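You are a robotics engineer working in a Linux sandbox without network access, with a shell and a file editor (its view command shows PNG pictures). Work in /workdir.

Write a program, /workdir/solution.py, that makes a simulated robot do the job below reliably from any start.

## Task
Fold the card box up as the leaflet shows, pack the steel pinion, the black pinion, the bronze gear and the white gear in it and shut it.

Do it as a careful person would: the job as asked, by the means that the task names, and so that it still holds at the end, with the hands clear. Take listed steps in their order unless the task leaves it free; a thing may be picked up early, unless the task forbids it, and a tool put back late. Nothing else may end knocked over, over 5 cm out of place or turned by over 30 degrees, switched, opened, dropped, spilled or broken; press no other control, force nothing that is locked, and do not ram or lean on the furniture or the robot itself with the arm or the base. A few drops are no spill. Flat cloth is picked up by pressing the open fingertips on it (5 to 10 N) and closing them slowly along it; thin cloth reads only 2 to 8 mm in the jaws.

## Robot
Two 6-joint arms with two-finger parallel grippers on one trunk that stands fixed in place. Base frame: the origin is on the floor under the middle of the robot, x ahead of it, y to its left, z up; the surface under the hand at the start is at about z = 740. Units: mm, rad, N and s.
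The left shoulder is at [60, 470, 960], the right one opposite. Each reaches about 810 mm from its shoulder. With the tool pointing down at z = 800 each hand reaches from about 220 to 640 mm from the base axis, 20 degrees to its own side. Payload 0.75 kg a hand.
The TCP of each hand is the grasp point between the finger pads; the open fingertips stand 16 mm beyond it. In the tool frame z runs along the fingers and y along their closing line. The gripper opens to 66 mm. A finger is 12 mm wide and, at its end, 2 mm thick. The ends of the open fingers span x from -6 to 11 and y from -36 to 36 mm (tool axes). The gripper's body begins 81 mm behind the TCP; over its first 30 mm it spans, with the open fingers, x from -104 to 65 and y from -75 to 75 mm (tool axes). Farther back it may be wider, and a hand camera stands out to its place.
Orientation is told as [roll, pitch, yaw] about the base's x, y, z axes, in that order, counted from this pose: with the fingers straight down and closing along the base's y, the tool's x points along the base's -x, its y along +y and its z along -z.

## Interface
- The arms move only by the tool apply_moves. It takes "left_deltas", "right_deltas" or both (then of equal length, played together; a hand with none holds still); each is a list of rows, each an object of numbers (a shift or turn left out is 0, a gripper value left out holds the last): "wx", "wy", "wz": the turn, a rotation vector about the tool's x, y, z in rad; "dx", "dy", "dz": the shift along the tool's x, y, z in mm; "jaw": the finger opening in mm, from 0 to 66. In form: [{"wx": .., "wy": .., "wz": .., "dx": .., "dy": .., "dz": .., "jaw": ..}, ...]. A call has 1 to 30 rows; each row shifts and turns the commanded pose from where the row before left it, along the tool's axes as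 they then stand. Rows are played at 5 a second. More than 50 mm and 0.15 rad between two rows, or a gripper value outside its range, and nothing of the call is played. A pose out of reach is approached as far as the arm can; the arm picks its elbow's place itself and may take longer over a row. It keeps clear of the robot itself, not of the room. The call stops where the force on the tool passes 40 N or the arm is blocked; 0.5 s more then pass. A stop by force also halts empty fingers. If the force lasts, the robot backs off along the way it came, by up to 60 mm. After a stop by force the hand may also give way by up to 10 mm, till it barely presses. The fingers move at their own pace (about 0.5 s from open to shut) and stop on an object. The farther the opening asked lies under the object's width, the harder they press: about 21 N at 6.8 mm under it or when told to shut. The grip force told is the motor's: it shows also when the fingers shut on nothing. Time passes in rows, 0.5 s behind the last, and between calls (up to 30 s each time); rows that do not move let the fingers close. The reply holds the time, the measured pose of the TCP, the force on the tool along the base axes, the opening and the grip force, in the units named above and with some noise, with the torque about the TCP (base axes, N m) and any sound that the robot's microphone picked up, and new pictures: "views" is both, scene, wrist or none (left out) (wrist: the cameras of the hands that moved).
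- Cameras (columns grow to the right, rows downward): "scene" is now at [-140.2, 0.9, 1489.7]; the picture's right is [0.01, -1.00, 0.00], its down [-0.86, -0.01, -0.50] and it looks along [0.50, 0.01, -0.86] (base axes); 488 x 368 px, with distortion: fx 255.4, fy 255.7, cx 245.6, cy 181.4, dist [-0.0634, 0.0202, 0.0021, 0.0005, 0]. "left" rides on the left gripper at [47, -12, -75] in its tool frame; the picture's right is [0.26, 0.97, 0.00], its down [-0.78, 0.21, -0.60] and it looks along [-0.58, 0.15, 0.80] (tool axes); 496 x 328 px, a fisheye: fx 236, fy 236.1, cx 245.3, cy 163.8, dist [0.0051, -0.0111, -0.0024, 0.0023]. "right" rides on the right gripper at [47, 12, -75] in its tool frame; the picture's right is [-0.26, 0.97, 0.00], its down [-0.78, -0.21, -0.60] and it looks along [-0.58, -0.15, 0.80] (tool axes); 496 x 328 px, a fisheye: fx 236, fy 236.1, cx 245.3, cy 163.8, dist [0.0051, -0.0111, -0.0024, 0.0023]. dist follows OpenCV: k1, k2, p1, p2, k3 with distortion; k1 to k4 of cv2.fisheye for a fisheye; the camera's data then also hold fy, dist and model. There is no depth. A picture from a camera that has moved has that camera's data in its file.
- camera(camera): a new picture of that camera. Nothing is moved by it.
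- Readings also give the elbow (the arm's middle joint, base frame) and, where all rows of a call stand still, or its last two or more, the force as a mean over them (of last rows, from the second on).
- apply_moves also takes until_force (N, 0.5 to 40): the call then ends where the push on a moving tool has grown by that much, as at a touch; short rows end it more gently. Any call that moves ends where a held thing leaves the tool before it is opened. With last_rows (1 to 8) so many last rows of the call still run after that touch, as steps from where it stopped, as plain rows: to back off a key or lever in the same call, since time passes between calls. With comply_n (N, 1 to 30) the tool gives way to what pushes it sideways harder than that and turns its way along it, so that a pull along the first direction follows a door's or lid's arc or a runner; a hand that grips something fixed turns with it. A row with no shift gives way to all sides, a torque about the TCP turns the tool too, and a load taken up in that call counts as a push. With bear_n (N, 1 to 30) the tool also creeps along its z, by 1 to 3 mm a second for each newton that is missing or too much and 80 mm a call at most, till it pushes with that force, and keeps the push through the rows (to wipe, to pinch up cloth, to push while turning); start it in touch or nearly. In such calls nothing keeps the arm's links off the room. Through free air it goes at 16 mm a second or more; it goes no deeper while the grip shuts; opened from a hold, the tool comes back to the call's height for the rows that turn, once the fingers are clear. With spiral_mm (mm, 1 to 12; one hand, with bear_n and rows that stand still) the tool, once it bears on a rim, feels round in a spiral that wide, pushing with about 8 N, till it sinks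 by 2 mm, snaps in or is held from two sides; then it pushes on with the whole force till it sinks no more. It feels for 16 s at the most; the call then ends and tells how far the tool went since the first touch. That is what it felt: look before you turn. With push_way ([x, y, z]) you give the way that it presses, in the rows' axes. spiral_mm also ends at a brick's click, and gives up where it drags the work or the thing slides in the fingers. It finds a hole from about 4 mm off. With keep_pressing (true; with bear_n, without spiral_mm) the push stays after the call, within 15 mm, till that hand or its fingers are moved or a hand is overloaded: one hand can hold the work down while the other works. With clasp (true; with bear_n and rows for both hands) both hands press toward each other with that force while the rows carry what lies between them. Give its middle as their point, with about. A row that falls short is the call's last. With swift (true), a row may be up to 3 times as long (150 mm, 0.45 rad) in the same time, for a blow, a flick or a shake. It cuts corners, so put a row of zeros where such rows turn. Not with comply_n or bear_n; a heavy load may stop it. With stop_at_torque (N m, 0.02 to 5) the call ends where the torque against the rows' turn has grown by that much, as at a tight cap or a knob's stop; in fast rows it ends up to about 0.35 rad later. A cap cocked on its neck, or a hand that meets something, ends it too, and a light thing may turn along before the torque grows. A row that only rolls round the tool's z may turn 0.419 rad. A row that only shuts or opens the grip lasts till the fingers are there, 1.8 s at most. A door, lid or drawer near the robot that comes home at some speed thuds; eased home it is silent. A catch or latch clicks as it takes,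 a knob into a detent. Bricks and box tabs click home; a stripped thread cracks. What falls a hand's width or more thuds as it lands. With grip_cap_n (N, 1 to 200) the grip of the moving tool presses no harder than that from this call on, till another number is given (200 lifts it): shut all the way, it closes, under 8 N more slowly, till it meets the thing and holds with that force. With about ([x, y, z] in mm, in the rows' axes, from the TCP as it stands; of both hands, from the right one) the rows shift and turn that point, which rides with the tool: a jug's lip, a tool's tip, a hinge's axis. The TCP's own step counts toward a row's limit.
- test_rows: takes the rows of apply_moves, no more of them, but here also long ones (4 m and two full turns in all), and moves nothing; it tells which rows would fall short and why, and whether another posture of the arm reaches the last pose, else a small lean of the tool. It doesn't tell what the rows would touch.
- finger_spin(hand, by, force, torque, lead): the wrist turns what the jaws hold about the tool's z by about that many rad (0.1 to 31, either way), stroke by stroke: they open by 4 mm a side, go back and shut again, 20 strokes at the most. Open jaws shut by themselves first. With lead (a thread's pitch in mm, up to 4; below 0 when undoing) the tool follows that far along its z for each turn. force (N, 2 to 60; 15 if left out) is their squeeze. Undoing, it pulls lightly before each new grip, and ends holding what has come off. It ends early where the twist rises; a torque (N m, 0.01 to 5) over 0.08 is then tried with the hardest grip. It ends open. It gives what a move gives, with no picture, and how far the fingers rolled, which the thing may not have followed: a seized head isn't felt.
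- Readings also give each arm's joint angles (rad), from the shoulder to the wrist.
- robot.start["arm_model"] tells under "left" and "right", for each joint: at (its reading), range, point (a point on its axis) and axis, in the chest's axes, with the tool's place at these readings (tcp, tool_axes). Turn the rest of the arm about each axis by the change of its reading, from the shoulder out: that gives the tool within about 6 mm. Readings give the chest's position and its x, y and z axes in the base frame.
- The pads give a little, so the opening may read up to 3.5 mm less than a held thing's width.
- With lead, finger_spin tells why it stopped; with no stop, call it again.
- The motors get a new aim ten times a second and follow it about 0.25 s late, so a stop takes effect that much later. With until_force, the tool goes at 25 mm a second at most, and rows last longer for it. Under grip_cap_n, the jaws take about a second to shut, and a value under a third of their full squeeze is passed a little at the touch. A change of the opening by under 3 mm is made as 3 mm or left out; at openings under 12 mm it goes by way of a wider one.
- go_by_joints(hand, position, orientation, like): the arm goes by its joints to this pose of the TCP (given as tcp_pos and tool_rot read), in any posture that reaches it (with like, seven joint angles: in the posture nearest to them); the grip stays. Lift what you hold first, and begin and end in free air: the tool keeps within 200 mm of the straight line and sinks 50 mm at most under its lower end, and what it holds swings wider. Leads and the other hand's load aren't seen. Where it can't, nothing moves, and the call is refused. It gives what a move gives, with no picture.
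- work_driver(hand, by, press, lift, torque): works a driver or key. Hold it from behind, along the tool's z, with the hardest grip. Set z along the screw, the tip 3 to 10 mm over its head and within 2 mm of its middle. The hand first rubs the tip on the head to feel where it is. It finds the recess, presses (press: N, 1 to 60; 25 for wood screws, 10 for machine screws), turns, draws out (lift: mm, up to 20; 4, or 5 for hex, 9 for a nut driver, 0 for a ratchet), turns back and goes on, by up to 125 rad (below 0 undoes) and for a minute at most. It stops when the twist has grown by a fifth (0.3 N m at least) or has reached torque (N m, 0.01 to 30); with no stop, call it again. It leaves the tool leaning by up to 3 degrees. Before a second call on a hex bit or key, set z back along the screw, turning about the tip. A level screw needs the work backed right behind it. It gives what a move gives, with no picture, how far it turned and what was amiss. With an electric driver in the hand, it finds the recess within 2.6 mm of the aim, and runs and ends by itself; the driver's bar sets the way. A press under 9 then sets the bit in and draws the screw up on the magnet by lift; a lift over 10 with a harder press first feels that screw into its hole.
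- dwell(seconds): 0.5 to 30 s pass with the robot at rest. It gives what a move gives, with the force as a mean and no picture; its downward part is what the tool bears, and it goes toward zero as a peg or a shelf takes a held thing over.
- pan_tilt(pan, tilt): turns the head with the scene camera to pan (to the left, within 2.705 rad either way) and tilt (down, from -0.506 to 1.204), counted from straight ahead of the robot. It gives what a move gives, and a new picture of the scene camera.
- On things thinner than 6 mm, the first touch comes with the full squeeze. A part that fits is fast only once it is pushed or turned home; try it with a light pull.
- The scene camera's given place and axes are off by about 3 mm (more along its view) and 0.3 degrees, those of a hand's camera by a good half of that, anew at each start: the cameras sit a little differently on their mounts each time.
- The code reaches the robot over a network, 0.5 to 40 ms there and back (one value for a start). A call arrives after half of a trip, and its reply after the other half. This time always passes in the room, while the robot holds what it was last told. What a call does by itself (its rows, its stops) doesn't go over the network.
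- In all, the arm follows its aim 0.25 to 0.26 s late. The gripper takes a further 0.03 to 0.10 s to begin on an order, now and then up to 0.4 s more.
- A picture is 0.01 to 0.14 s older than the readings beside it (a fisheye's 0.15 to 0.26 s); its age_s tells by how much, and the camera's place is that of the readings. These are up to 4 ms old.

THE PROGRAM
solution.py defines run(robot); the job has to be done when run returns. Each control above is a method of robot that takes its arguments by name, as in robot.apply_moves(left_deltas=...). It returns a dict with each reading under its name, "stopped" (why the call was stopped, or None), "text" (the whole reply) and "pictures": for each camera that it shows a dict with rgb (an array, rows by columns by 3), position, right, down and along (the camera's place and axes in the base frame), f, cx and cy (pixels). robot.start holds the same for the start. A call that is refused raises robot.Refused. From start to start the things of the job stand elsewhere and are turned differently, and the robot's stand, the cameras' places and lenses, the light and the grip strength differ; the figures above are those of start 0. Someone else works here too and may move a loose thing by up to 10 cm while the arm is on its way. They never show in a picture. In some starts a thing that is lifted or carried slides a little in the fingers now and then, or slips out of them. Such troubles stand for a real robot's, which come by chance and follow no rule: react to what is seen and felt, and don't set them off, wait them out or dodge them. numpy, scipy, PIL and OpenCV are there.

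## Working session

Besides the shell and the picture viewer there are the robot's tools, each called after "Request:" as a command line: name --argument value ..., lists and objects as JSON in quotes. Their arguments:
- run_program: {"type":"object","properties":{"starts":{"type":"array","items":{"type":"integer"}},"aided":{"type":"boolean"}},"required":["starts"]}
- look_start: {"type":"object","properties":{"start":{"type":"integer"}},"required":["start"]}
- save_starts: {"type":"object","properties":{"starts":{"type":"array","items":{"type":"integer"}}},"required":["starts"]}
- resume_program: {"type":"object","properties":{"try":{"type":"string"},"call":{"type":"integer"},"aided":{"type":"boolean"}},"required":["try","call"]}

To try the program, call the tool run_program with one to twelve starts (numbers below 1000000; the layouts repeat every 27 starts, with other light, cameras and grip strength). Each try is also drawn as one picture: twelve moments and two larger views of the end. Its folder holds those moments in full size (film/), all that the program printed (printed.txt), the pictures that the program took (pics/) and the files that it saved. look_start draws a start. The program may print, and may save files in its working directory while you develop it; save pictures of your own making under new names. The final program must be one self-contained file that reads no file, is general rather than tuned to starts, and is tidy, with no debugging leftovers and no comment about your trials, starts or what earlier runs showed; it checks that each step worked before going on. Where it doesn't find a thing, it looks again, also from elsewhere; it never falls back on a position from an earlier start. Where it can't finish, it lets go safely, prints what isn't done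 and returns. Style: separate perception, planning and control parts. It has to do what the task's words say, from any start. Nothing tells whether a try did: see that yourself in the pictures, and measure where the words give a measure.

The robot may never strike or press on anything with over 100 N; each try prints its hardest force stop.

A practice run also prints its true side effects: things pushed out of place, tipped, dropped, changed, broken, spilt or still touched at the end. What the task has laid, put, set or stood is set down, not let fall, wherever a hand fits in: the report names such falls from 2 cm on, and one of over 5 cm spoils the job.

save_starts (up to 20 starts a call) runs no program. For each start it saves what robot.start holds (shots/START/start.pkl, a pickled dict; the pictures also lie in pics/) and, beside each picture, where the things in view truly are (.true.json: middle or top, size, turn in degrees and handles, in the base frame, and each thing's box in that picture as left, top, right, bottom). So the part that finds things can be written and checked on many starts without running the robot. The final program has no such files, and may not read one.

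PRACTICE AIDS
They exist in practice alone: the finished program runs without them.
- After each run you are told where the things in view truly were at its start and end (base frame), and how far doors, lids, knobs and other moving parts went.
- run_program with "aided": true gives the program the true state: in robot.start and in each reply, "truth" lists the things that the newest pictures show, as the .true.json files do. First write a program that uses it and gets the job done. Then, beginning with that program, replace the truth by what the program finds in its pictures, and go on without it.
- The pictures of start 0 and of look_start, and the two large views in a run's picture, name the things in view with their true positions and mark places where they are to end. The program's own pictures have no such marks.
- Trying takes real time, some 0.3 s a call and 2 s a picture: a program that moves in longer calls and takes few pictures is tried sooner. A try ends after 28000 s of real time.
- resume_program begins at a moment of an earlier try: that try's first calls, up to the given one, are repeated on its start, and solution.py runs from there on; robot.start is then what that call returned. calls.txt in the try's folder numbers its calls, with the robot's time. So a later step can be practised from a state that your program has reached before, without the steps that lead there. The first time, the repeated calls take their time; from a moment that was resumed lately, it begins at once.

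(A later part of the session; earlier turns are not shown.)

View /workdir/tmp/m1.png

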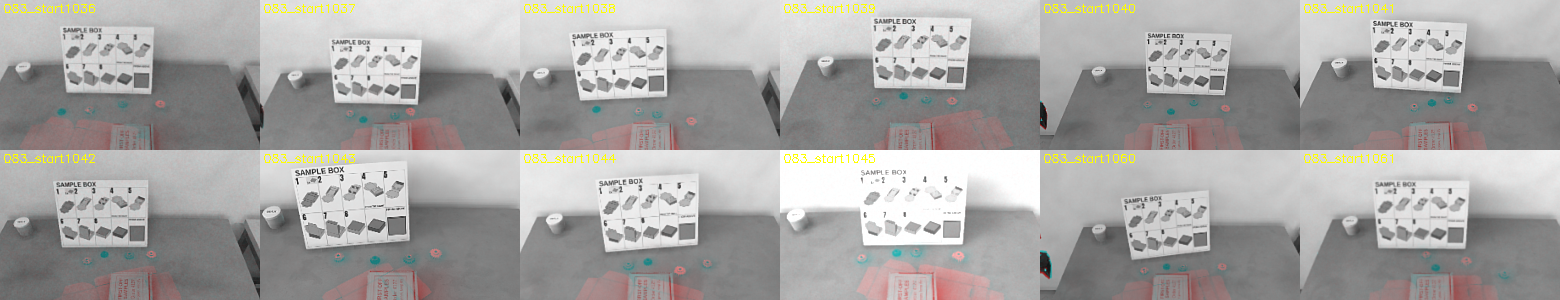

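View /workdir/tmp/m2.png

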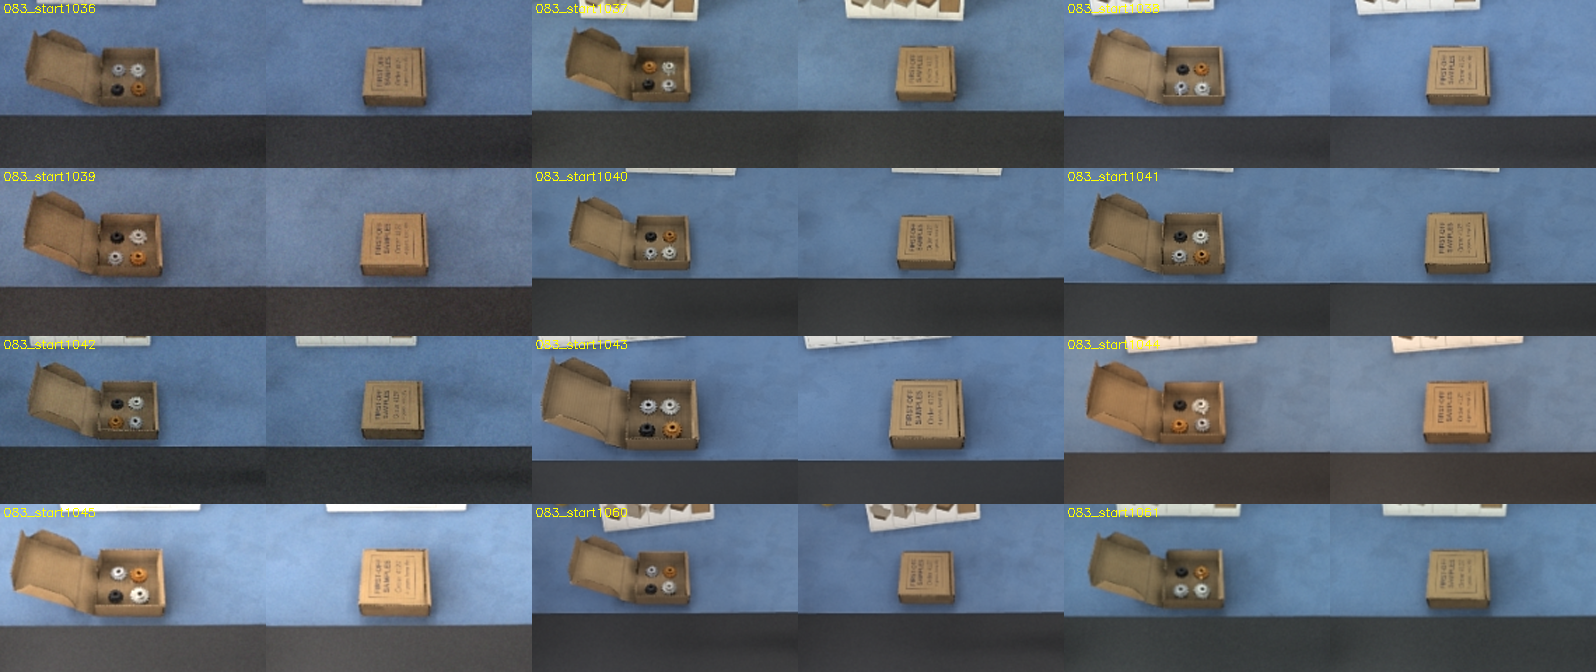

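Request:
run_program --starts '[1046,1047,1048,1049,1050,1051,1052,1053,1054,1055,1056,1057]'

```text
start 1046: the program ran to its end; ended at 1043 s after 515 calls; force stops 0; side effects: none; picture: runs/084_start1046/film.png
truly, at the start (base frame, mm): card box middle [339.0, -81.0, 741.0], turned 1.0 degrees; steel pinion middle [497.0, 199.0, 749.0], turned 14.0 degrees; card box inside top [339.0, -79.0, 743.0], turned 1.0 degrees; black pinion middle [498.0, 93.0, 749.0], turned -64.0 degrees; bronze gear middle [505.0, -22.0, 749.0], turned -8.0 degrees; white gear middle [534.0, -116.0, 749.0], turned -58.0 degrees; card box lid middle [336.0, 131.0, 741.0], turned to 0.0 degrees (shut 90.0, open 0.0); card box lid flap middle [334.0, 229.0, 741.0], turned to 0.0 degrees (shut 90.0, open 0.0); card box right lid wing middle [433.0, 136.0, 741.0], turned to 0.0 degrees (shut 90.0, open 0.0); card box left lid wing middle [238.0, 132.0, 741.0], turned to 0.0 degrees (shut 90.0, open 0.0); card box back wall middle [337.0, 28.0, 741.0], turned to -0.0 degrees (shut 90.0, open 0.0); card box front wall middle [341.0, -189.0, 741.0], turned to -0.0 degrees (shut 90.0, open 0.0); card box right back ear middle [445.0, 29.0, 741.0], turned to 0.0 degrees (shut 90.0, open 0.0); card box left side middle [231.0, -82.0, 741.0], turned to -0.0 degrees (shut 90.0, open 0.0); card box wall top middle [341.0, -219.0, 741.0], turned to -0.0 degrees (shut 90.0, open 0.0); card box right side middle [447.0, -79.0, 741.0], turned to -0.0 degrees (shut 90.0, open 0.0)
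truly, at the end (base frame, mm): card box middle [381.0, 19.0, 741.0], turned -4.0 degrees; steel pinion middle [554.0, 462.0, 749.0], turned 14.0 degrees; card box inside top [381.0, 21.0, 743.0], turned -4.0 degrees; black pinion middle [578.0, 384.0, 749.0], turned -64.0 degrees; bronze gear middle [511.0, -394.0, 749.0], turned -7.0 degrees; white gear middle [561.0, -464.0, 749.0], turned -60.0 degrees; card box lid flap middle [400.0, 328.0, 742.0], turned to 0.2 degrees (shut 90.0, open 0.0); card box left lid wing middle [297.0, 239.0, 742.0], turned to 0.1 degrees (shut 90.0, open 0.0); card box lid middle [394.0, 230.0, 742.0], turned to -0.1 degrees (shut 90.0, open 0.0); card box right lid wing middle [491.0, 227.0, 742.0], turned to 0.1 degrees (shut 90.0, open 0.0); card box back wall middle [388.0, 127.0, 742.0], turned to 0.1 degrees (shut 90.0, open 0.0); card box left back ear middle [334.0, 102.0, 767.0], turned to 86.9 degrees (shut 90.0, open 0.0)
truly, parts that move: card box lid turns from 90 (shut) to 0 (open) degrees: 0 at the start, -0.3 to 0.1 on the way, -0.1 at the end; card box lid flap turns from 90 (shut) to 0 (open) degrees: 0 at the start, 0 to 0.2 on the way, 0.2 at the end; card box right lid wing turns from 90 (shut) to 0 (open) degrees: 0 at the start, 0 to 0.2 on the way, 0.1 at the end; card box left lid wing turns from 90 (shut) to 0 (open) degrees: 0 at the start, 0 to 0.2 on the way, 0.1 at the end; card box back wall turns from 90 (shut) to 0 (open) degrees: -0 at the start, -0.9 to 0.3 on the way, 0.1 at the end; card box front wall turns from 90 (shut) to 0 (open) degrees: -0 at the start, -0.2 to 91.4 on the way, 48.9 at the end; card box right back ear turns from 90 (shut) to 0 (open) degrees: 0 at the start, -70.2 to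 146.7 on the way, 86.1 at the end; card box left side turns from 90 (shut) to 0 (open) degrees: -0 at the start, -0 to 155 on the way, 91.6 at the end
Not done: locking the front wall and all that follows it (it did not work in several tries).

start 1047: the program ran to its end; ended at 1167 s after 616 calls; force stops 0; side effects: none; picture: runs/084_start1047/film.png
truly, at the start (base frame, mm): card box middle [327.0, -9.0, 741.0], turned -27.0 degrees; steel pinion middle [569.0, 97.0, 749.0], turned 27.0 degrees; card box inside top [328.0, -8.0, 743.0], turned -27.0 degrees; black pinion middle [557.0, 198.0, 749.0], turned -14.0 degrees; bronze gear middle [545.0, -72.0, 749.0], turned 109.0 degrees; white gear middle [556.0, -229.0, 749.0], turned 121.0 degrees; card box right front ear middle [375.0, -154.0, 741.0], turned to -0.0 degrees (shut 90.0, open 0.0); card box front wall middle [278.0, -106.0, 741.0], turned to -0.0 degrees (shut 90.0, open 0.0); card box wall top middle [265.0, -133.0, 741.0], turned to 0.0 degrees (shut 90.0, open 0.0); card box inner wall middle [251.0, -159.0, 741.0], turned to 0.0 degrees (shut 90.0, open 0.0); card box right side middle [423.0, -58.0, 741.0], turned to -0.0 degrees (shut 90.0, open 0.0); card box left lid wing middle [337.0, 226.0, 741.0], turned to 0.0 degrees (shut 90.0, open 0.0); card box lid middle [422.0, 179.0, 741.0], turned to -0.0 degrees (shut 90.0, open 0.0); card box back wall middle [376.0, 87.0, 741.0], turned to -0.0 degrees (shut 90.0, open 0.0); card box lid flap middle [466.0, 267.0, 741.0], turned to 0.0 degrees (shut 90.0, open 0.0); card box left back ear middle [279.0, 135.0, 741.0], turned to 0.0 degrees (shut 90.0, open 0.0)
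truly, at the end (base frame, mm): black pinion middle [301.0, 50.0, 752.0], turned -15.0 degrees
truly, parts that move: card box right front ear turns from 90 (shut) to 0 (open) degrees: -0 at the start, -60.4 to 146.5 on the way, 89.6 at the end; card box front wall turns from 90 (shut) to 0 (open) degrees: -0 at the start, -0.1 to 90.5 on the way, 89.5 at the end; card box wall top turns from 90 (shut) to 0 (open) degrees: 0 at the start, -0.2 to 97.5 on the way, 90.4 at the end; card box inner wall turns from 90 (shut) to 0 (open) degrees: 0 at the start, 0 to 98.9 on the way, 88.8 at the end; card box right side turns from 90 (shut) to 0 (open) degrees: -0 at the start, -0 to 155.5 on the way, 89.8 at the end; card box left lid wing turns from 90 (shut) to 0 (open) degrees: 0 at the start, -0.1 to 152.1 on the way, 90.4 at the end; card box lid turns from 90 (shut) to 0 (open) degrees: -0 at the start, -2 to 92.6 on the way, 92.6 at the end; card box back wall turns from 90 (shut) to 0 (open) degrees: -0 at the start, -1.5 to 90.5 on the way, 87.6 at the end
The box is folded, packed and shut.

start 1048: the program ran to its end; ended at 1255 s after 664 calls; force stops 0; side effects: none; picture: runs/084_start1048/film.png
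truly, at the start (base frame, mm): card box middle [321.0, -93.0, 741.0], turned -1.0 degrees; steel pinion middle [515.0, 148.0, 749.0], turned -117.0 degrees; card box inside top [321.0, -91.0, 743.0], turned -1.0 degrees; black pinion middle [507.0, 50.0, 749.0], turned 58.0 degrees; bronze gear middle [513.0, -46.0, 749.0], turned -88.0 degrees; white gear middle [531.0, -189.0, 749.0], turned 155.0 degrees; card box lid middle [323.0, 119.0, 741.0], turned to 0.0 degrees (shut 90.0, open 0.0); card box lid flap middle [324.0, 217.0, 741.0], turned to 0.0 degrees (shut 90.0, open 0.0); card box right lid wing middle [421.0, 121.0, 741.0], turned to 0.0 degrees (shut 90.0, open 0.0); card box left lid wing middle [226.0, 123.0, 741.0], turned to 0.0 degrees (shut 90.0, open 0.0); card box back wall middle [322.0, 16.0, 741.0], turned to -0.0 degrees (shut 90.0, open 0.0); card box front wall middle [320.0, -201.0, 741.0], turned to -0.0 degrees (shut 90.0, open 0.0); card box right back ear middle [430.0, 14.0, 741.0], turned to 0.0 degrees (shut 90.0, open 0.0); card box wall top middle [320.0, -231.0, 741.0], turned to -0.0 degrees (shut 90.0, open 0.0); card box left back ear middle [214.0, 16.0, 741.0], turned to 0.0 degrees (shut 90.0, open 0.0); card box inner wall middle [320.0, -260.0, 741.0], turned to -0.0 degrees (shut 90.0, open 0.0)
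truly, at the end (base frame, mm): card box middle [327.0, 12.0, 741.0], turned -1.0 degrees; black pinion middle [293.0, 47.0, 752.0], turned 74.0 degrees
truly, parts that move: card box lid turns from 90 (shut) to 0 (open) degrees: 0 at the start, -1.2 to 92.9 on the way, 92.8 at the end; card box lid flap turns from 90 (shut) to 0 (open) degrees: 0 at the start, -36.8 to 118.2 on the way, 86.9 at the end; card box right lid wing turns from 90 (shut) to 0 (open) degrees: 0 at the start, 0 to 151.2 on the way, 88.9 at the end; card box left lid wing turns from 90 (shut) to 0 (open) degrees: 0 at the start, -0.2 to 151.4 on the way, 89.7 at the end; card box back wall turns from 90 (shut) to 0 (open) degrees: -0 at the start, -1.5 to 90.6 on the way, 87.6 at the end; card box front wall turns from 90 (shut) to 0 (open) degrees: -0 at the start, -0.1 to 90.5 on the way, 89.5 at the end; card box right back ear turns from 90 (shut) to 0 (open) degrees: 0 at the start, -64.8 to 147.5 on the way, 89.5 at the end; card box wall top turns from 90 (shut) to 0 (open) degrees: -0 at the start, -0.5 to 97.8 on the way, 89.8 at the end
packing the gears: the gear is no longer there
packing the gears: stopped in row 12 (left hand): the held thing left the tool; the commanded pose is now the measured one
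packing the gears: stopped in row 6 (left hand): the held thing left the tool; the commanded pose is now the measured one
The box is folded, packed and shut.

start 1049: the program ran to its end; ended at 1187 s after 622 calls; force stops 0; side effects: none; picture: runs/084_start1049/film.png
truly, at the start (base frame, mm): card box middle [347.0, 82.0, 741.0], turned -25.0 degrees; steel pinion middle [577.0, 219.0, 749.0], turned -61.0 degrees; card box inside top [348.0, 83.0, 743.0], turned -25.0 degrees; black pinion middle [565.0, 126.0, 749.0], turned 65.0 degrees; bronze gear middle [545.0, 36.0, 749.0], turned 146.0 degrees; white gear middle [567.0, -104.0, 749.0], turned -95.0 degrees; card box back wall middle [392.0, 180.0, 741.0], turned to -0.0 degrees (shut 90.0, open 0.0); card box left back ear middle [294.0, 225.0, 741.0], turned to 0.0 degrees (shut 90.0, open 0.0); card box lid middle [435.0, 274.0, 741.0], turned to 0.0 degrees (shut 90.0, open 0.0); card box left lid wing middle [348.0, 318.0, 741.0], turned to 0.0 degrees (shut 90.0, open 0.0); card box left side middle [249.0, 127.0, 741.0], turned to -0.0 degrees (shut 90.0, open 0.0); card box right back ear middle [490.0, 135.0, 741.0], turned to 0.0 degrees (shut 90.0, open 0.0); card box right lid wing middle [525.0, 237.0, 741.0], turned to 0.0 degrees (shut 90.0, open 0.0); card box lid flap middle [476.0, 363.0, 741.0], turned to 0.0 degrees (shut 90.0, open 0.0); card box right side middle [446.0, 37.0, 741.0], turned to -0.0 degrees (shut 90.0, open 0.0); card box wall top middle [290.0, -44.0, 741.0], turned to -0.0 degrees (shut 90.0, open 0.0)
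truly, at the end (base frame, mm): black pinion middle [303.0, -8.0, 752.0], turned 74.0 degrees
truly, parts that move: card box back wall turns from 90 (shut) to 0 (open) degrees: -0 at the start, -0.5 to 90.5 on the way, 87.6 at the end; card box left back ear turns from 90 (shut) to 0 (open) degrees: 0 at the start, -68.8 to 145.9 on the way, 85.9 at the end; card box lid turns from 90 (shut) to 0 (open) degrees: 0 at the start, -2.3 to 91.7 on the way, 91.7 at the end; card box left lid wing turns from 90 (shut) to 0 (open) degrees: 0 at the start, 0 to 152.1 on the way, 90.5 at the end; card box left side turns from 90 (shut) to 0 (open) degrees: -0 at the start, -0 to 158.1 on the way, 89.8 at the end; card box right back ear turns from 90 (shut) to 0 (open) degrees: 0 at the start, -70.3 to 145.3 on the way, 89.5 at the end; card box right lid wing turns from 90 (shut) to 0 (open) degrees: 0 at the start, 0 to 151.3 on the way, 89 at the end; card box lid flap turns from 90 (shut) to 0 (open) degrees: 0 at the start, -37.5 to 117.9 on the way, 87.9 at the end
setting the gears aside: no gear is in the fingers
The box is folded, packed and shut.

start 1050: the program ran to its end; ended at 1168 s after 597 calls; force stops 0; side effects: none; picture: runs/084_start1050/film.png
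truly, at the start (base frame, mm): card box middle [358.0, -7.0, 741.0], turned 32.0 degrees; steel pinion middle [533.0, 53.0, 749.0], turned -85.0 degrees; card box inside top [357.0, -6.0, 743.0], turned 32.0 degrees; black pinion middle [582.0, -14.0, 749.0], turned -164.0 degrees; bronze gear middle [559.0, -129.0, 749.0], turned 18.0 degrees; white gear middle [465.0, -240.0, 749.0], turned -149.0 degrees; card box inner wall middle [446.0, -150.0, 741.0], turned to -0.0 degrees (shut 90.0, open 0.0); card box wall top middle [430.0, -125.0, 741.0], turned to -0.0 degrees (shut 90.0, open 0.0); card box back wall middle [301.0, 85.0, 741.0], turned to -0.0 degrees (shut 90.0, open 0.0); card box right back ear middle [393.0, 141.0, 741.0], turned to 0.0 degrees (shut 90.0, open 0.0); card box front wall middle [415.0, -100.0, 741.0], turned to -0.0 degrees (shut 90.0, open 0.0); card box left front ear middle [322.0, -156.0, 741.0], turned to -0.0 degrees (shut 90.0, open 0.0); card box lid middle [247.0, 172.0, 741.0], turned to -0.0 degrees (shut 90.0, open 0.0); card box right lid wing middle [328.0, 226.0, 741.0], turned to 0.0 degrees (shut 90.0, open 0.0); card box right side middle [450.0, 49.0, 741.0], turned to -0.0 degrees (shut 90.0, open 0.0); card box left back ear middle [210.0, 27.0, 741.0], turned to 0.0 degrees (shut 90.0, open 0.0)
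truly, at the end (base frame, mm): steel pinion middle [366.0, 48.0, 752.0], turned -84.0 degrees
truly, parts that move: card box inner wall turns from 90 (shut) to 0 (open) degrees: -0 at the start, -0 to 98.6 on the way, 88 at the end; card box wall top turns from 90 (shut) to 0 (open) degrees: -0 at the start, -0.7 to 97.9 on the way, 91.2 at the end; card box back wall turns from 90 (shut) to 0 (open) degrees: -0 at the start, -0 to 90.5 on the way, 87.6 at the end; card box right back ear turns from 90 (shut) to 0 (open) degrees: 0 at the start, -37 to 145 on the way, 89.5 at the end; card box front wall turns from 90 (shut) to 0 (open) degrees: -0 at the start, -0.1 to 90.5 on the way, 89.5 at the end; card box left front ear turns from 90 (shut) to 0 (open) degrees: -0 at the start, -63.8 to 147.5 on the way, 89.6 at the end; card box lid turns from 90 (shut) to 0 (open) degrees: -0 at the start, -3.6 to 92.5 on the way, 92.5 at the end; card box right lid wing turns from 90 (shut) to 0 (open) degrees: 0 at the start, -0.1 to 152.6 on the way, 89.1 at the end
packing the gears: no gear is in the fingers
The box is folded, packed and shut.

start 1051: the program ran to its end; ended at 1173 s after 613 calls; force stops 0; side effects: none; picture: runs/084_start1051/film.png
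truly, at the start (base frame, mm): card box middle [289.0, 119.0, 741.0], turned 26.0 degrees; steel pinion middle [481.0, 212.0, 749.0], turned -45.0 degrees; card box inside top [288.0, 121.0, 743.0], turned 26.0 degrees; black pinion middle [546.0, 91.0, 749.0], turned -94.0 degrees; bronze gear middle [511.0, -30.0, 749.0], turned 35.0 degrees; white gear middle [518.0, -120.0, 749.0], turned -113.0 degrees; card box inner wall middle [362.0, -32.0, 741.0], turned to -0.0 degrees (shut 90.0, open 0.0); card box wall top middle [349.0, -5.0, 741.0], turned to -0.0 degrees (shut 90.0, open 0.0); card box front wall middle [336.0, 22.0, 741.0], turned to -0.0 degrees (shut 90.0, open 0.0); card box left front ear middle [238.0, -25.0, 741.0], turned to -0.0 degrees (shut 90.0, open 0.0); card box right side middle [386.0, 166.0, 741.0], turned to -0.0 degrees (shut 90.0, open 0.0); card box right back ear middle [339.0, 263.0, 741.0], turned to 0.0 degrees (shut 90.0, open 0.0); card box right front ear middle [433.0, 70.0, 741.0], turned to -0.0 degrees (shut 90.0, open 0.0); card box back wall middle [241.0, 217.0, 741.0], turned to -0.0 degrees (shut 90.0, open 0.0); card box left side middle [191.0, 72.0, 741.0], turned to -0.0 degrees (shut 90.0, open 0.0); card box right lid wing middle [283.0, 355.0, 741.0], turned to 0.0 degrees (shut 90.0, open 0.0)
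truly, at the end (base frame, mm): steel pinion middle [298.0, 45.0, 752.0], turned -45.0 degrees
truly, parts that move: card box inner wall turns from 90 (shut) to 0 (open) degrees: -0 at the start, -0 to 98.7 on the way, 89 at the end; card box wall top turns from 90 (shut) to 0 (open) degrees: -0 at the start, -0.3 to 97.8 on the way, 90.3 at the end; card box front wall turns from 90 (shut) to 0 (open) degrees: -0 at the start, -0.1 to 90.5 on the way, 89.5 at the end; card box left front ear turns from 90 (shut) to 0 (open) degrees: -0 at the start, -54.4 to 147.4 on the way, 89.6 at the end; card box right side turns from 90 (shut) to 0 (open) degrees: -0 at the start, -0 to 153 on the way, 90 at the end; card box right back ear turns from 90 (shut) to 0 (open) degrees: 0 at the start, -53.9 to 147 on the way, 89.6 at the end; card box right front ear turns from 90 (shut) to 0 (open) degrees: -0 at the start, -54 to 146.6 on the way, 89.6 at the end; card box back wall turns from 90 (shut) to 0 (open) degrees: -0 at the start, -1.4 to 90.7 on the way, 87.7 at the end
packing the gears: no gear is in the fingers
The box is folded, packed and shut.

start 1052: the program ran to its end; ended at 1145 s after 599 calls; force stops 0; side effects: none; picture: runs/084_start1052/film.png
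truly, at the start (base frame, mm): card box middle [275.0, -37.0, 741.0], turned -11.0 degrees; steel pinion middle [520.0, -26.0, 749.0], turned 145.0 degrees; card box inside top [276.0, -35.0, 743.0], turned -11.0 degrees; black pinion middle [537.0, 107.0, 749.0], turned -23.0 degrees; bronze gear middle [515.0, -134.0, 749.0], turned -31.0 degrees; white gear middle [426.0, -266.0, 749.0], turned 163.0 degrees; card box right front ear middle [362.0, -163.0, 741.0], turned to -0.0 degrees (shut 90.0, open 0.0); card box inner wall middle [245.0, -202.0, 741.0], turned to -0.0 degrees (shut 90.0, open 0.0); card box wall top middle [250.0, -173.0, 741.0], turned to -0.0 degrees (shut 90.0, open 0.0); card box front wall middle [255.0, -144.0, 741.0], turned to -0.0 degrees (shut 90.0, open 0.0); card box right side middle [382.0, -57.0, 741.0], turned to -0.0 degrees (shut 90.0, open 0.0); card box back wall middle [295.0, 69.0, 741.0], turned to -0.0 degrees (shut 90.0, open 0.0); card box lid middle [314.0, 171.0, 741.0], turned to 0.0 degrees (shut 90.0, open 0.0); card box right back ear middle [401.0, 49.0, 741.0], turned to 0.0 degrees (shut 90.0, open 0.0); card box right lid wing middle [410.0, 156.0, 741.0], turned to 0.0 degrees (shut 90.0, open 0.0); card box left lid wing middle [219.0, 192.0, 741.0], turned to 0.0 degrees (shut 90.0, open 0.0)
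truly, at the end (base frame, mm): black pinion middle [359.0, 46.0, 752.0], turned -25.0 degrees
truly, parts that move: card box right front ear turns from 90 (shut) to 0 (open) degrees: -0 at the start, -66.6 to 145.6 on the way, 89.6 at the end; card box inner wall turns from 90 (shut) to 0 (open) degrees: -0 at the start, -0 to 98.9 on the way, 89.2 at the end; card box wall top turns from 90 (shut) to 0 (open) degrees: -0 at the start, -0.2 to 97.8 on the way, 90 at the end; card box front wall turns from 90 (shut) to 0 (open) degrees: -0 at the start, -0.1 to 90.5 on the way, 89.5 at the end; card box right side turns from 90 (shut) to 0 (open) degrees: -0 at the start, -0 to 157.2 on the way, 89.8 at the end; card box back wall turns from 90 (shut) to 0 (open) degrees: -0 at the start, -1.3 to 90.6 on the way, 87.7 at the end; card box lid turns from 90 (shut) to 0 (open) degrees: 0 at the start, -1.8 to 93.3 on the way, 93.3 at the end; card box right back ear turns from 90 (shut) to 0 (open) degrees: 0 at the start, -66.5 to 145.2 on the way, 89.5 at the end
The box is folded, packed and shut.

start 1053: the program ran to its end; ended at 1087 s after 565 calls; force stops 0; side effects: none; picture: runs/084_start1053/film.png
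truly, at the start (base frame, mm): card box middle [381.0, 28.0, 741.0], turned 0.0 degrees; steel pinion middle [606.0, 103.0, 749.0], turned -39.0 degrees; card box inside top [381.0, 29.0, 743.0], turned 0.0 degrees; black pinion middle [591.0, 231.0, 749.0], turned 88.0 degrees; bronze gear middle [583.0, 299.0, 749.0], turned -73.0 degrees; white gear middle [583.0, -101.0, 749.0], turned 9.0 degrees; card box right lid wing middle [480.0, 242.0, 741.0], turned to 0.0 degrees (shut 90.0, open 0.0); card box lid middle [383.0, 239.0, 741.0], turned to 0.0 degrees (shut 90.0, open 0.0); card box lid flap middle [383.0, 337.0, 741.0], turned to 0.0 degrees (shut 90.0, open 0.0); card box right back ear middle [490.0, 134.0, 741.0], turned to 0.0 degrees (shut 90.0, open 0.0); card box back wall middle [382.0, 136.0, 741.0], turned to -0.0 degrees (shut 90.0, open 0.0); card box wall top middle [380.0, -110.0, 741.0], turned to -0.0 degrees (shut 90.0, open 0.0); card box front wall middle [380.0, -81.0, 741.0], turned to -0.0 degrees (shut 90.0, open 0.0); card box left lid wing middle [285.0, 243.0, 741.0], turned to 0.0 degrees (shut 90.0, open 0.0); card box inner wall middle [380.0, -140.0, 741.0], turned to -0.0 degrees (shut 90.0, open 0.0); card box left front ear middle [272.0, -79.0, 741.0], turned to -0.0 degrees (shut 90.0, open 0.0)
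truly, at the end (base frame, mm): steel pinion middle [304.0, -8.0, 752.0], turned -42.0 degrees
truly, parts that move: card box right lid wing turns from 90 (shut) to 0 (open) degrees: 0 at the start, 0 to 151.7 on the way, 89.5 at the end; card box lid turns from 90 (shut) to 0 (open) degrees: 0 at the start, -1.9 to 92.1 on the way, 92.1 at the end; card box lid flap turns from 90 (shut) to 0 (open) degrees: 0 at the start, -38.2 to 119.6 on the way, 87.5 at the end; card box right back ear turns from 90 (shut) to 0 (open) degrees: 0 at the start, -68.8 to 146.8 on the way, 89.5 at the end; card box back wall turns from 90 (shut) to 0 (open) degrees: -0 at the start, -1.8 to 90.8 on the way, 87.6 at the end; card box wall top turns from 90 (shut) to 0 (open) degrees: -0 at the start, -0.3 to 97.9 on the way, 89.9 at the end; card box front wall turns from 90 (shut) to 0 (open) degrees: -0 at the start, -0.1 to 90.6 on the way, 89.5 at the end; card box left lid wing turns from 90 (shut) to 0 (open) degrees: 0 at the start, -0.1 to 151.1 on the way, 89.8 at the end
The box is folded, packed and shut.

start 1054: the program ran to its end; ended at 1073 s after 541 calls; force stops 0; side effects: none; picture: runs/084_start1054/film.png
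truly, at the start (base frame, mm): card box middle [321.0, 70.0, 741.0], turned 18.0 degrees; steel pinion middle [481.0, 185.0, 749.0], turned -8.0 degrees; card box inside top [321.0, 72.0, 743.0], turned 18.0 degrees; black pinion middle [557.0, 154.0, 749.0], turned 122.0 degrees; bronze gear middle [533.0, 44.0, 749.0], turned -7.0 degrees; white gear middle [500.0, -116.0, 749.0], turned 119.0 degrees; card box inner wall middle [372.0, -90.0, 741.0], turned to -0.0 degrees (shut 90.0, open 0.0); card box wall top middle [363.0, -62.0, 741.0], turned to -0.0 degrees (shut 90.0, open 0.0); card box front wall middle [354.0, -33.0, 741.0], turned to -0.0 degrees (shut 90.0, open 0.0); card box left front ear middle [251.0, -65.0, 741.0], turned to -0.0 degrees (shut 90.0, open 0.0); card box right back ear middle [392.0, 205.0, 741.0], turned to 0.0 degrees (shut 90.0, open 0.0); card box back wall middle [288.0, 173.0, 741.0], turned to -0.0 degrees (shut 90.0, open 0.0); card box right front ear middle [457.0, 0.0, 741.0], turned to -0.0 degrees (shut 90.0, open 0.0); card box right side middle [424.0, 103.0, 741.0], turned to -0.0 degrees (shut 90.0, open 0.0); card box right lid wing middle [349.0, 304.0, 741.0], turned to 0.0 degrees (shut 90.0, open 0.0); card box left side middle [218.0, 37.0, 741.0], turned to -0.0 degrees (shut 90.0, open 0.0)
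truly, at the end (base frame, mm): card box middle [376.0, 22.0, 741.0], turned 0.0 degrees; steel pinion middle [556.0, 457.0, 749.0], turned -8.0 degrees; card box inside top [376.0, 24.0, 743.0], turned 0.0 degrees; black pinion middle [537.0, 383.0, 749.0], turned 131.0 degrees; bronze gear middle [477.0, 443.0, 749.0], turned -7.0 degrees; white gear middle [558.0, -466.0, 749.0], turned 118.0 degrees; card box lid flap middle [376.0, 332.0, 742.0], turned to 0.2 degrees (shut 90.0, open 0.0); card box left lid wing middle [279.0, 237.0, 742.0], turned to 0.2 degrees (shut 90.0, open 0.0); card box lid middle [376.0, 234.0, 742.0], turned to -0.0 degrees (shut 90.0, open 0.0); card box right lid wing middle [473.0, 237.0, 742.0], turned to 0.1 degrees (shut 90.0, open 0.0); card box back wall middle [376.0, 131.0, 742.0], turned to 0.0 degrees (shut 90.0, open 0.0); card box left back ear middle [324.0, 103.0, 767.0], turned to 85.2 degrees (shut 90.0, open 0.0)
truly, parts that move: card box inner wall turns from 90 (shut) to 0 (open) degrees: -0 at the start, -0 to 118.7 on the way, 72.5 at the end; card box wall top turns from 90 (shut) to 0 (open) degrees: -0 at the start, -0.2 to 49.8 on the way, 32.1 at the end; card box front wall turns from 90 (shut) to 0 (open) degrees: -0 at the start, -0.2 to 90.5 on the way, 47.9 at the end; card box left front ear turns from 90 (shut) to 0 (open) degrees: -0 at the start, -63.4 to 147.4 on the way, 88.1 at the end; card box right back ear turns from 90 (shut) to 0 (open) degrees: 0 at the start, -56.6 to 145.8 on the way, 85.3 at the end; card box back wall turns from 90 (shut) to 0 (open) degrees: -0 at the start, -0.1 to 0.3 on the way, 0 at the end; card box right front ear turns from 90 (shut) to 0 (open) degrees: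 -0 at the start, -56.6 to 147.1 on the way, 87.9 at the end; card box right side turns from 90 (shut) to 0 (open) degrees: -0 at the start, -0 to 154.4 on the way, 90.9 at the end
Not done: locking the front wall and all that follows it (it did not work in several tries).

start 1055: the program ran to its end; ended at 1177 s after 633 calls; force stops 0; side effects: none; picture: runs/084_start1055/film.png
truly, at the start (base frame, mm): card box middle [268.0, 33.0, 741.0], turned 21.0 degrees; steel pinion middle [494.0, 300.0, 749.0], turned -160.0 degrees; card box inside top [268.0, 35.0, 743.0], turned 21.0 degrees; black pinion middle [488.0, 176.0, 749.0], turned 0.0 degrees; bronze gear middle [506.0, 25.0, 749.0], turned 29.0 degrees; white gear middle [505.0, -100.0, 749.0], turned -116.0 degrees; card box wall top middle [318.0, -96.0, 741.0], turned to -0.0 degrees (shut 90.0, open 0.0); card box inner wall middle [328.0, -123.0, 741.0], turned to -0.0 degrees (shut 90.0, open 0.0); card box front wall middle [307.0, -68.0, 741.0], turned to -0.0 degrees (shut 90.0, open 0.0); card box right front ear middle [408.0, -28.0, 741.0], turned to -0.0 degrees (shut 90.0, open 0.0); card box left front ear middle [206.0, -106.0, 741.0], turned to -0.0 degrees (shut 90.0, open 0.0); card box right side middle [369.0, 72.0, 741.0], turned to -0.0 degrees (shut 90.0, open 0.0); card box left side middle [167.0, -6.0, 741.0], turned to -0.0 degrees (shut 90.0, open 0.0); card box right lid wing middle [282.0, 269.0, 741.0], turned to 0.0 degrees (shut 90.0, open 0.0); card box right back ear middle [330.0, 173.0, 741.0], turned to 0.0 degrees (shut 90.0, open 0.0); leaflet middle [694.0, 136.0, 873.0], turned -93.0 degrees
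truly, at the end (base frame, mm): black pinion middle [296.0, -14.0, 752.0], turned 5.0 degrees
truly, parts that move: card box wall top turns from 90 (shut) to 0 (open) degrees: -0 at the start, -0.4 to 97.5 on the way, 91.3 at the end; card box inner wall turns from 90 (shut) to 0 (open) degrees: -0 at the start, -0 to 98.9 on the way, 88 at the end; card box front wall turns from 90 (shut) to 0 (open) degrees: -0 at the start, -0.2 to 90.5 on the way, 89.5 at the end; card box right front ear turns from 90 (shut) to 0 (open) degrees: -0 at the start, -62 to 147.2 on the way, 89.6 at the end; card box left front ear turns from 90 (shut) to 0 (open) degrees: -0 at the start, -64.4 to 147.4 on the way, 89.6 at the end; card box right side turns from 90 (shut) to 0 (open) degrees: -0 at the start, -0 to 155.8 on the way, 89.8 at the end; card box left side turns from 90 (shut) to 0 (open) degrees: -0 at the start, -0 to 156.6 on the way, 90.1 at the end; card box right lid wing turns from 90 (shut) to 0 (open) degrees: 0 at the start, 0 to 151.6 on the way, 89.7 at the end
The box is folded, packed and shut.

start 1056: the program ran to its end; ended at 1124 s after 584 calls; force stops 0; side effects: none; picture: runs/084_start1056/film.png
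truly, at the start (base frame, mm): card box middle [270.0, 21.0, 741.0], turned -7.0 degrees; steel pinion middle [547.0, 135.0, 749.0], turned -158.0 degrees; card box inside top [271.0, 22.0, 743.0], turned -7.0 degrees; black pinion middle [518.0, 214.0, 749.0], turned -46.0 degrees; bronze gear middle [522.0, 19.0, 749.0], turned -79.0 degrees; white gear middle [442.0, -157.0, 749.0], turned 41.0 degrees; card box right lid wing middle [393.0, 222.0, 741.0], turned to 0.0 degrees (shut 90.0, open 0.0); card box lid middle [296.0, 230.0, 741.0], turned to 0.0 degrees (shut 90.0, open 0.0); card box right back ear middle [391.0, 114.0, 741.0], turned to 0.0 degrees (shut 90.0, open 0.0); card box right front ear middle [365.0, -99.0, 741.0], turned to -0.0 degrees (shut 90.0, open 0.0); card box back wall middle [284.0, 128.0, 741.0], turned to -0.0 degrees (shut 90.0, open 0.0); card box front wall middle [257.0, -87.0, 741.0], turned to -0.0 degrees (shut 90.0, open 0.0); card box right side middle [378.0, 8.0, 741.0], turned to -0.0 degrees (shut 90.0, open 0.0); card box wall top middle [254.0, -116.0, 741.0], turned to -0.0 degrees (shut 90.0, open 0.0); card box lid flap middle [308.0, 328.0, 741.0], turned to 0.0 degrees (shut 90.0, open 0.0); card box inner wall middle [250.0, -146.0, 741.0], turned to -0.0 degrees (shut 90.0, open 0.0)
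truly, at the end (base frame, mm): black pinion middle [300.0, -10.0, 752.0], turned -44.0 degrees
truly, parts that move: card box right lid wing turns from 90 (shut) to 0 (open) degrees: 0 at the start, 0 to 151.8 on the way, 89.7 at the end; card box lid turns from 90 (shut) to 0 (open) degrees: 0 at the start, -4.7 to 92.7 on the way, 92.7 at the end; card box right back ear turns from 90 (shut) to 0 (open) degrees: 0 at the start, -51.2 to 146 on the way, 89.5 at the end; card box right front ear turns from 90 (shut) to 0 (open) degrees: -0 at the start, -51.3 to 146.8 on the way, 89.6 at the end; card box back wall turns from 90 (shut) to 0 (open) degrees: -0 at the start, -0.1 to 90.8 on the way, 87.6 at the end; card box front wall turns from 90 (shut) to 0 (open) degrees: -0 at the start, -0.1 to 90.5 on the way, 89.5 at the end; card box right side turns from 90 (shut) to 0 (open) degrees: -0 at the start, -0 to 152.4 on the way, 89.9 at the end; card box wall top turns from 90 (shut) to 0 (open) degrees: -0 at the start, -0.6 to 97.9 on the way, 90 at the end
The box is folded, packed and shut.

start 1057: the program ran to its end; ended at 1145 s after 595 calls; force stops 0; side effects: none; picture: runs/084_start1057/film.png
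truly, at the start (base frame, mm): card box middle [314.0, -128.0, 741.0], turned -4.0 degrees; steel pinion middle [552.0, 177.0, 749.0], turned -133.0 degrees; card box inside top [315.0, -126.0, 743.0], turned -4.0 degrees; black pinion middle [550.0, 8.0, 749.0], turned 88.0 degrees; bronze gear middle [575.0, -92.0, 749.0], turned 60.0 degrees; white gear middle [495.0, -227.0, 749.0], turned -151.0 degrees; card box left lid wing middle [232.0, 93.0, 741.0], turned to 0.0 degrees (shut 90.0, open 0.0); card box lid middle [329.0, 83.0, 741.0], turned to 0.0 degrees (shut 90.0, open 0.0); card box front wall middle [307.0, -236.0, 741.0], turned to -0.0 degrees (shut 90.0, open 0.0); card box wall top middle [305.0, -266.0, 741.0], turned to -0.0 degrees (shut 90.0, open 0.0); card box inner wall middle [303.0, -295.0, 741.0], turned to -0.0 degrees (shut 90.0, open 0.0); card box right front ear middle [415.0, -242.0, 741.0], turned to -0.0 degrees (shut 90.0, open 0.0); card box lid flap middle [335.0, 181.0, 741.0], turned to 0.0 degrees (shut 90.0, open 0.0); card box left back ear middle [214.0, -13.0, 741.0], turned to 0.0 degrees (shut 90.0, open 0.0); card box back wall middle [322.0, -20.0, 741.0], turned to -0.0 degrees (shut 90.0, open 0.0); card box right side middle [422.0, -135.0, 741.0], turned to -0.0 degrees (shut 90.0, open 0.0)
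truly, at the end (base frame, mm): steel pinion middle [298.0, 52.0, 752.0], turned -134.0 degrees
truly, parts that move: card box left lid wing turns from 90 (shut) to 0 (open) degrees: 0 at the start, 0 to 150.7 on the way, 89.5 at the end; card box lid turns from 90 (shut) to 0 (open) degrees: 0 at the start, -8.6 to 91.7 on the way, 91.7 at the end; card box front wall turns from 90 (shut) to 0 (open) degrees: -0 at the start, -0.1 to 90.5 on the way, 89.5 at the end; card box wall top turns from 90 (shut) to 0 (open) degrees: -0 at the start, -0.2 to 97.9 on the way, 89.5 at the end; card box inner wall turns from 90 (shut) to 0 (open) degrees: -0 at the start, -0 to 98.7 on the way, 89.8 at the end; card box right front ear turns from 90 (shut) to 0 (open) degrees: -0 at the start, -33.6 to 145.5 on the way, 89.6 at the end; card box lid flap turns from 90 (shut) to 0 (open) degrees: 0 at the start, -37.1 to 112 on the way, 87.9 at the end; card box left back ear turns from 90 (shut) to 0 (open) degrees: 0 at the start, -60.6 to 146.5 on the way, 89.5 at the end
setting the gears aside: no gear is in the fingers
The box is folded, packed and shut.
```

```bash
cd /workdir; cat runs/084_start1046/printed.txt; echo ----; cat runs/084_start1054/printed.txt; echo; wc src/*
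```

```text
Not done: locking the front wall and all that follows it (it did not work in several tries).
----
Not done: locking the front wall and all that follows it (it did not work in several tries).

  224  1215  8705 src/a_geometry.py
  350  2185 17367 src/b_perception.py
  237  1234 10545 src/c_control.py
  316  2260 15105 src/d_plan.py
  683  3667 32569 src/e_job.py
 1810 10561 84291 total
```

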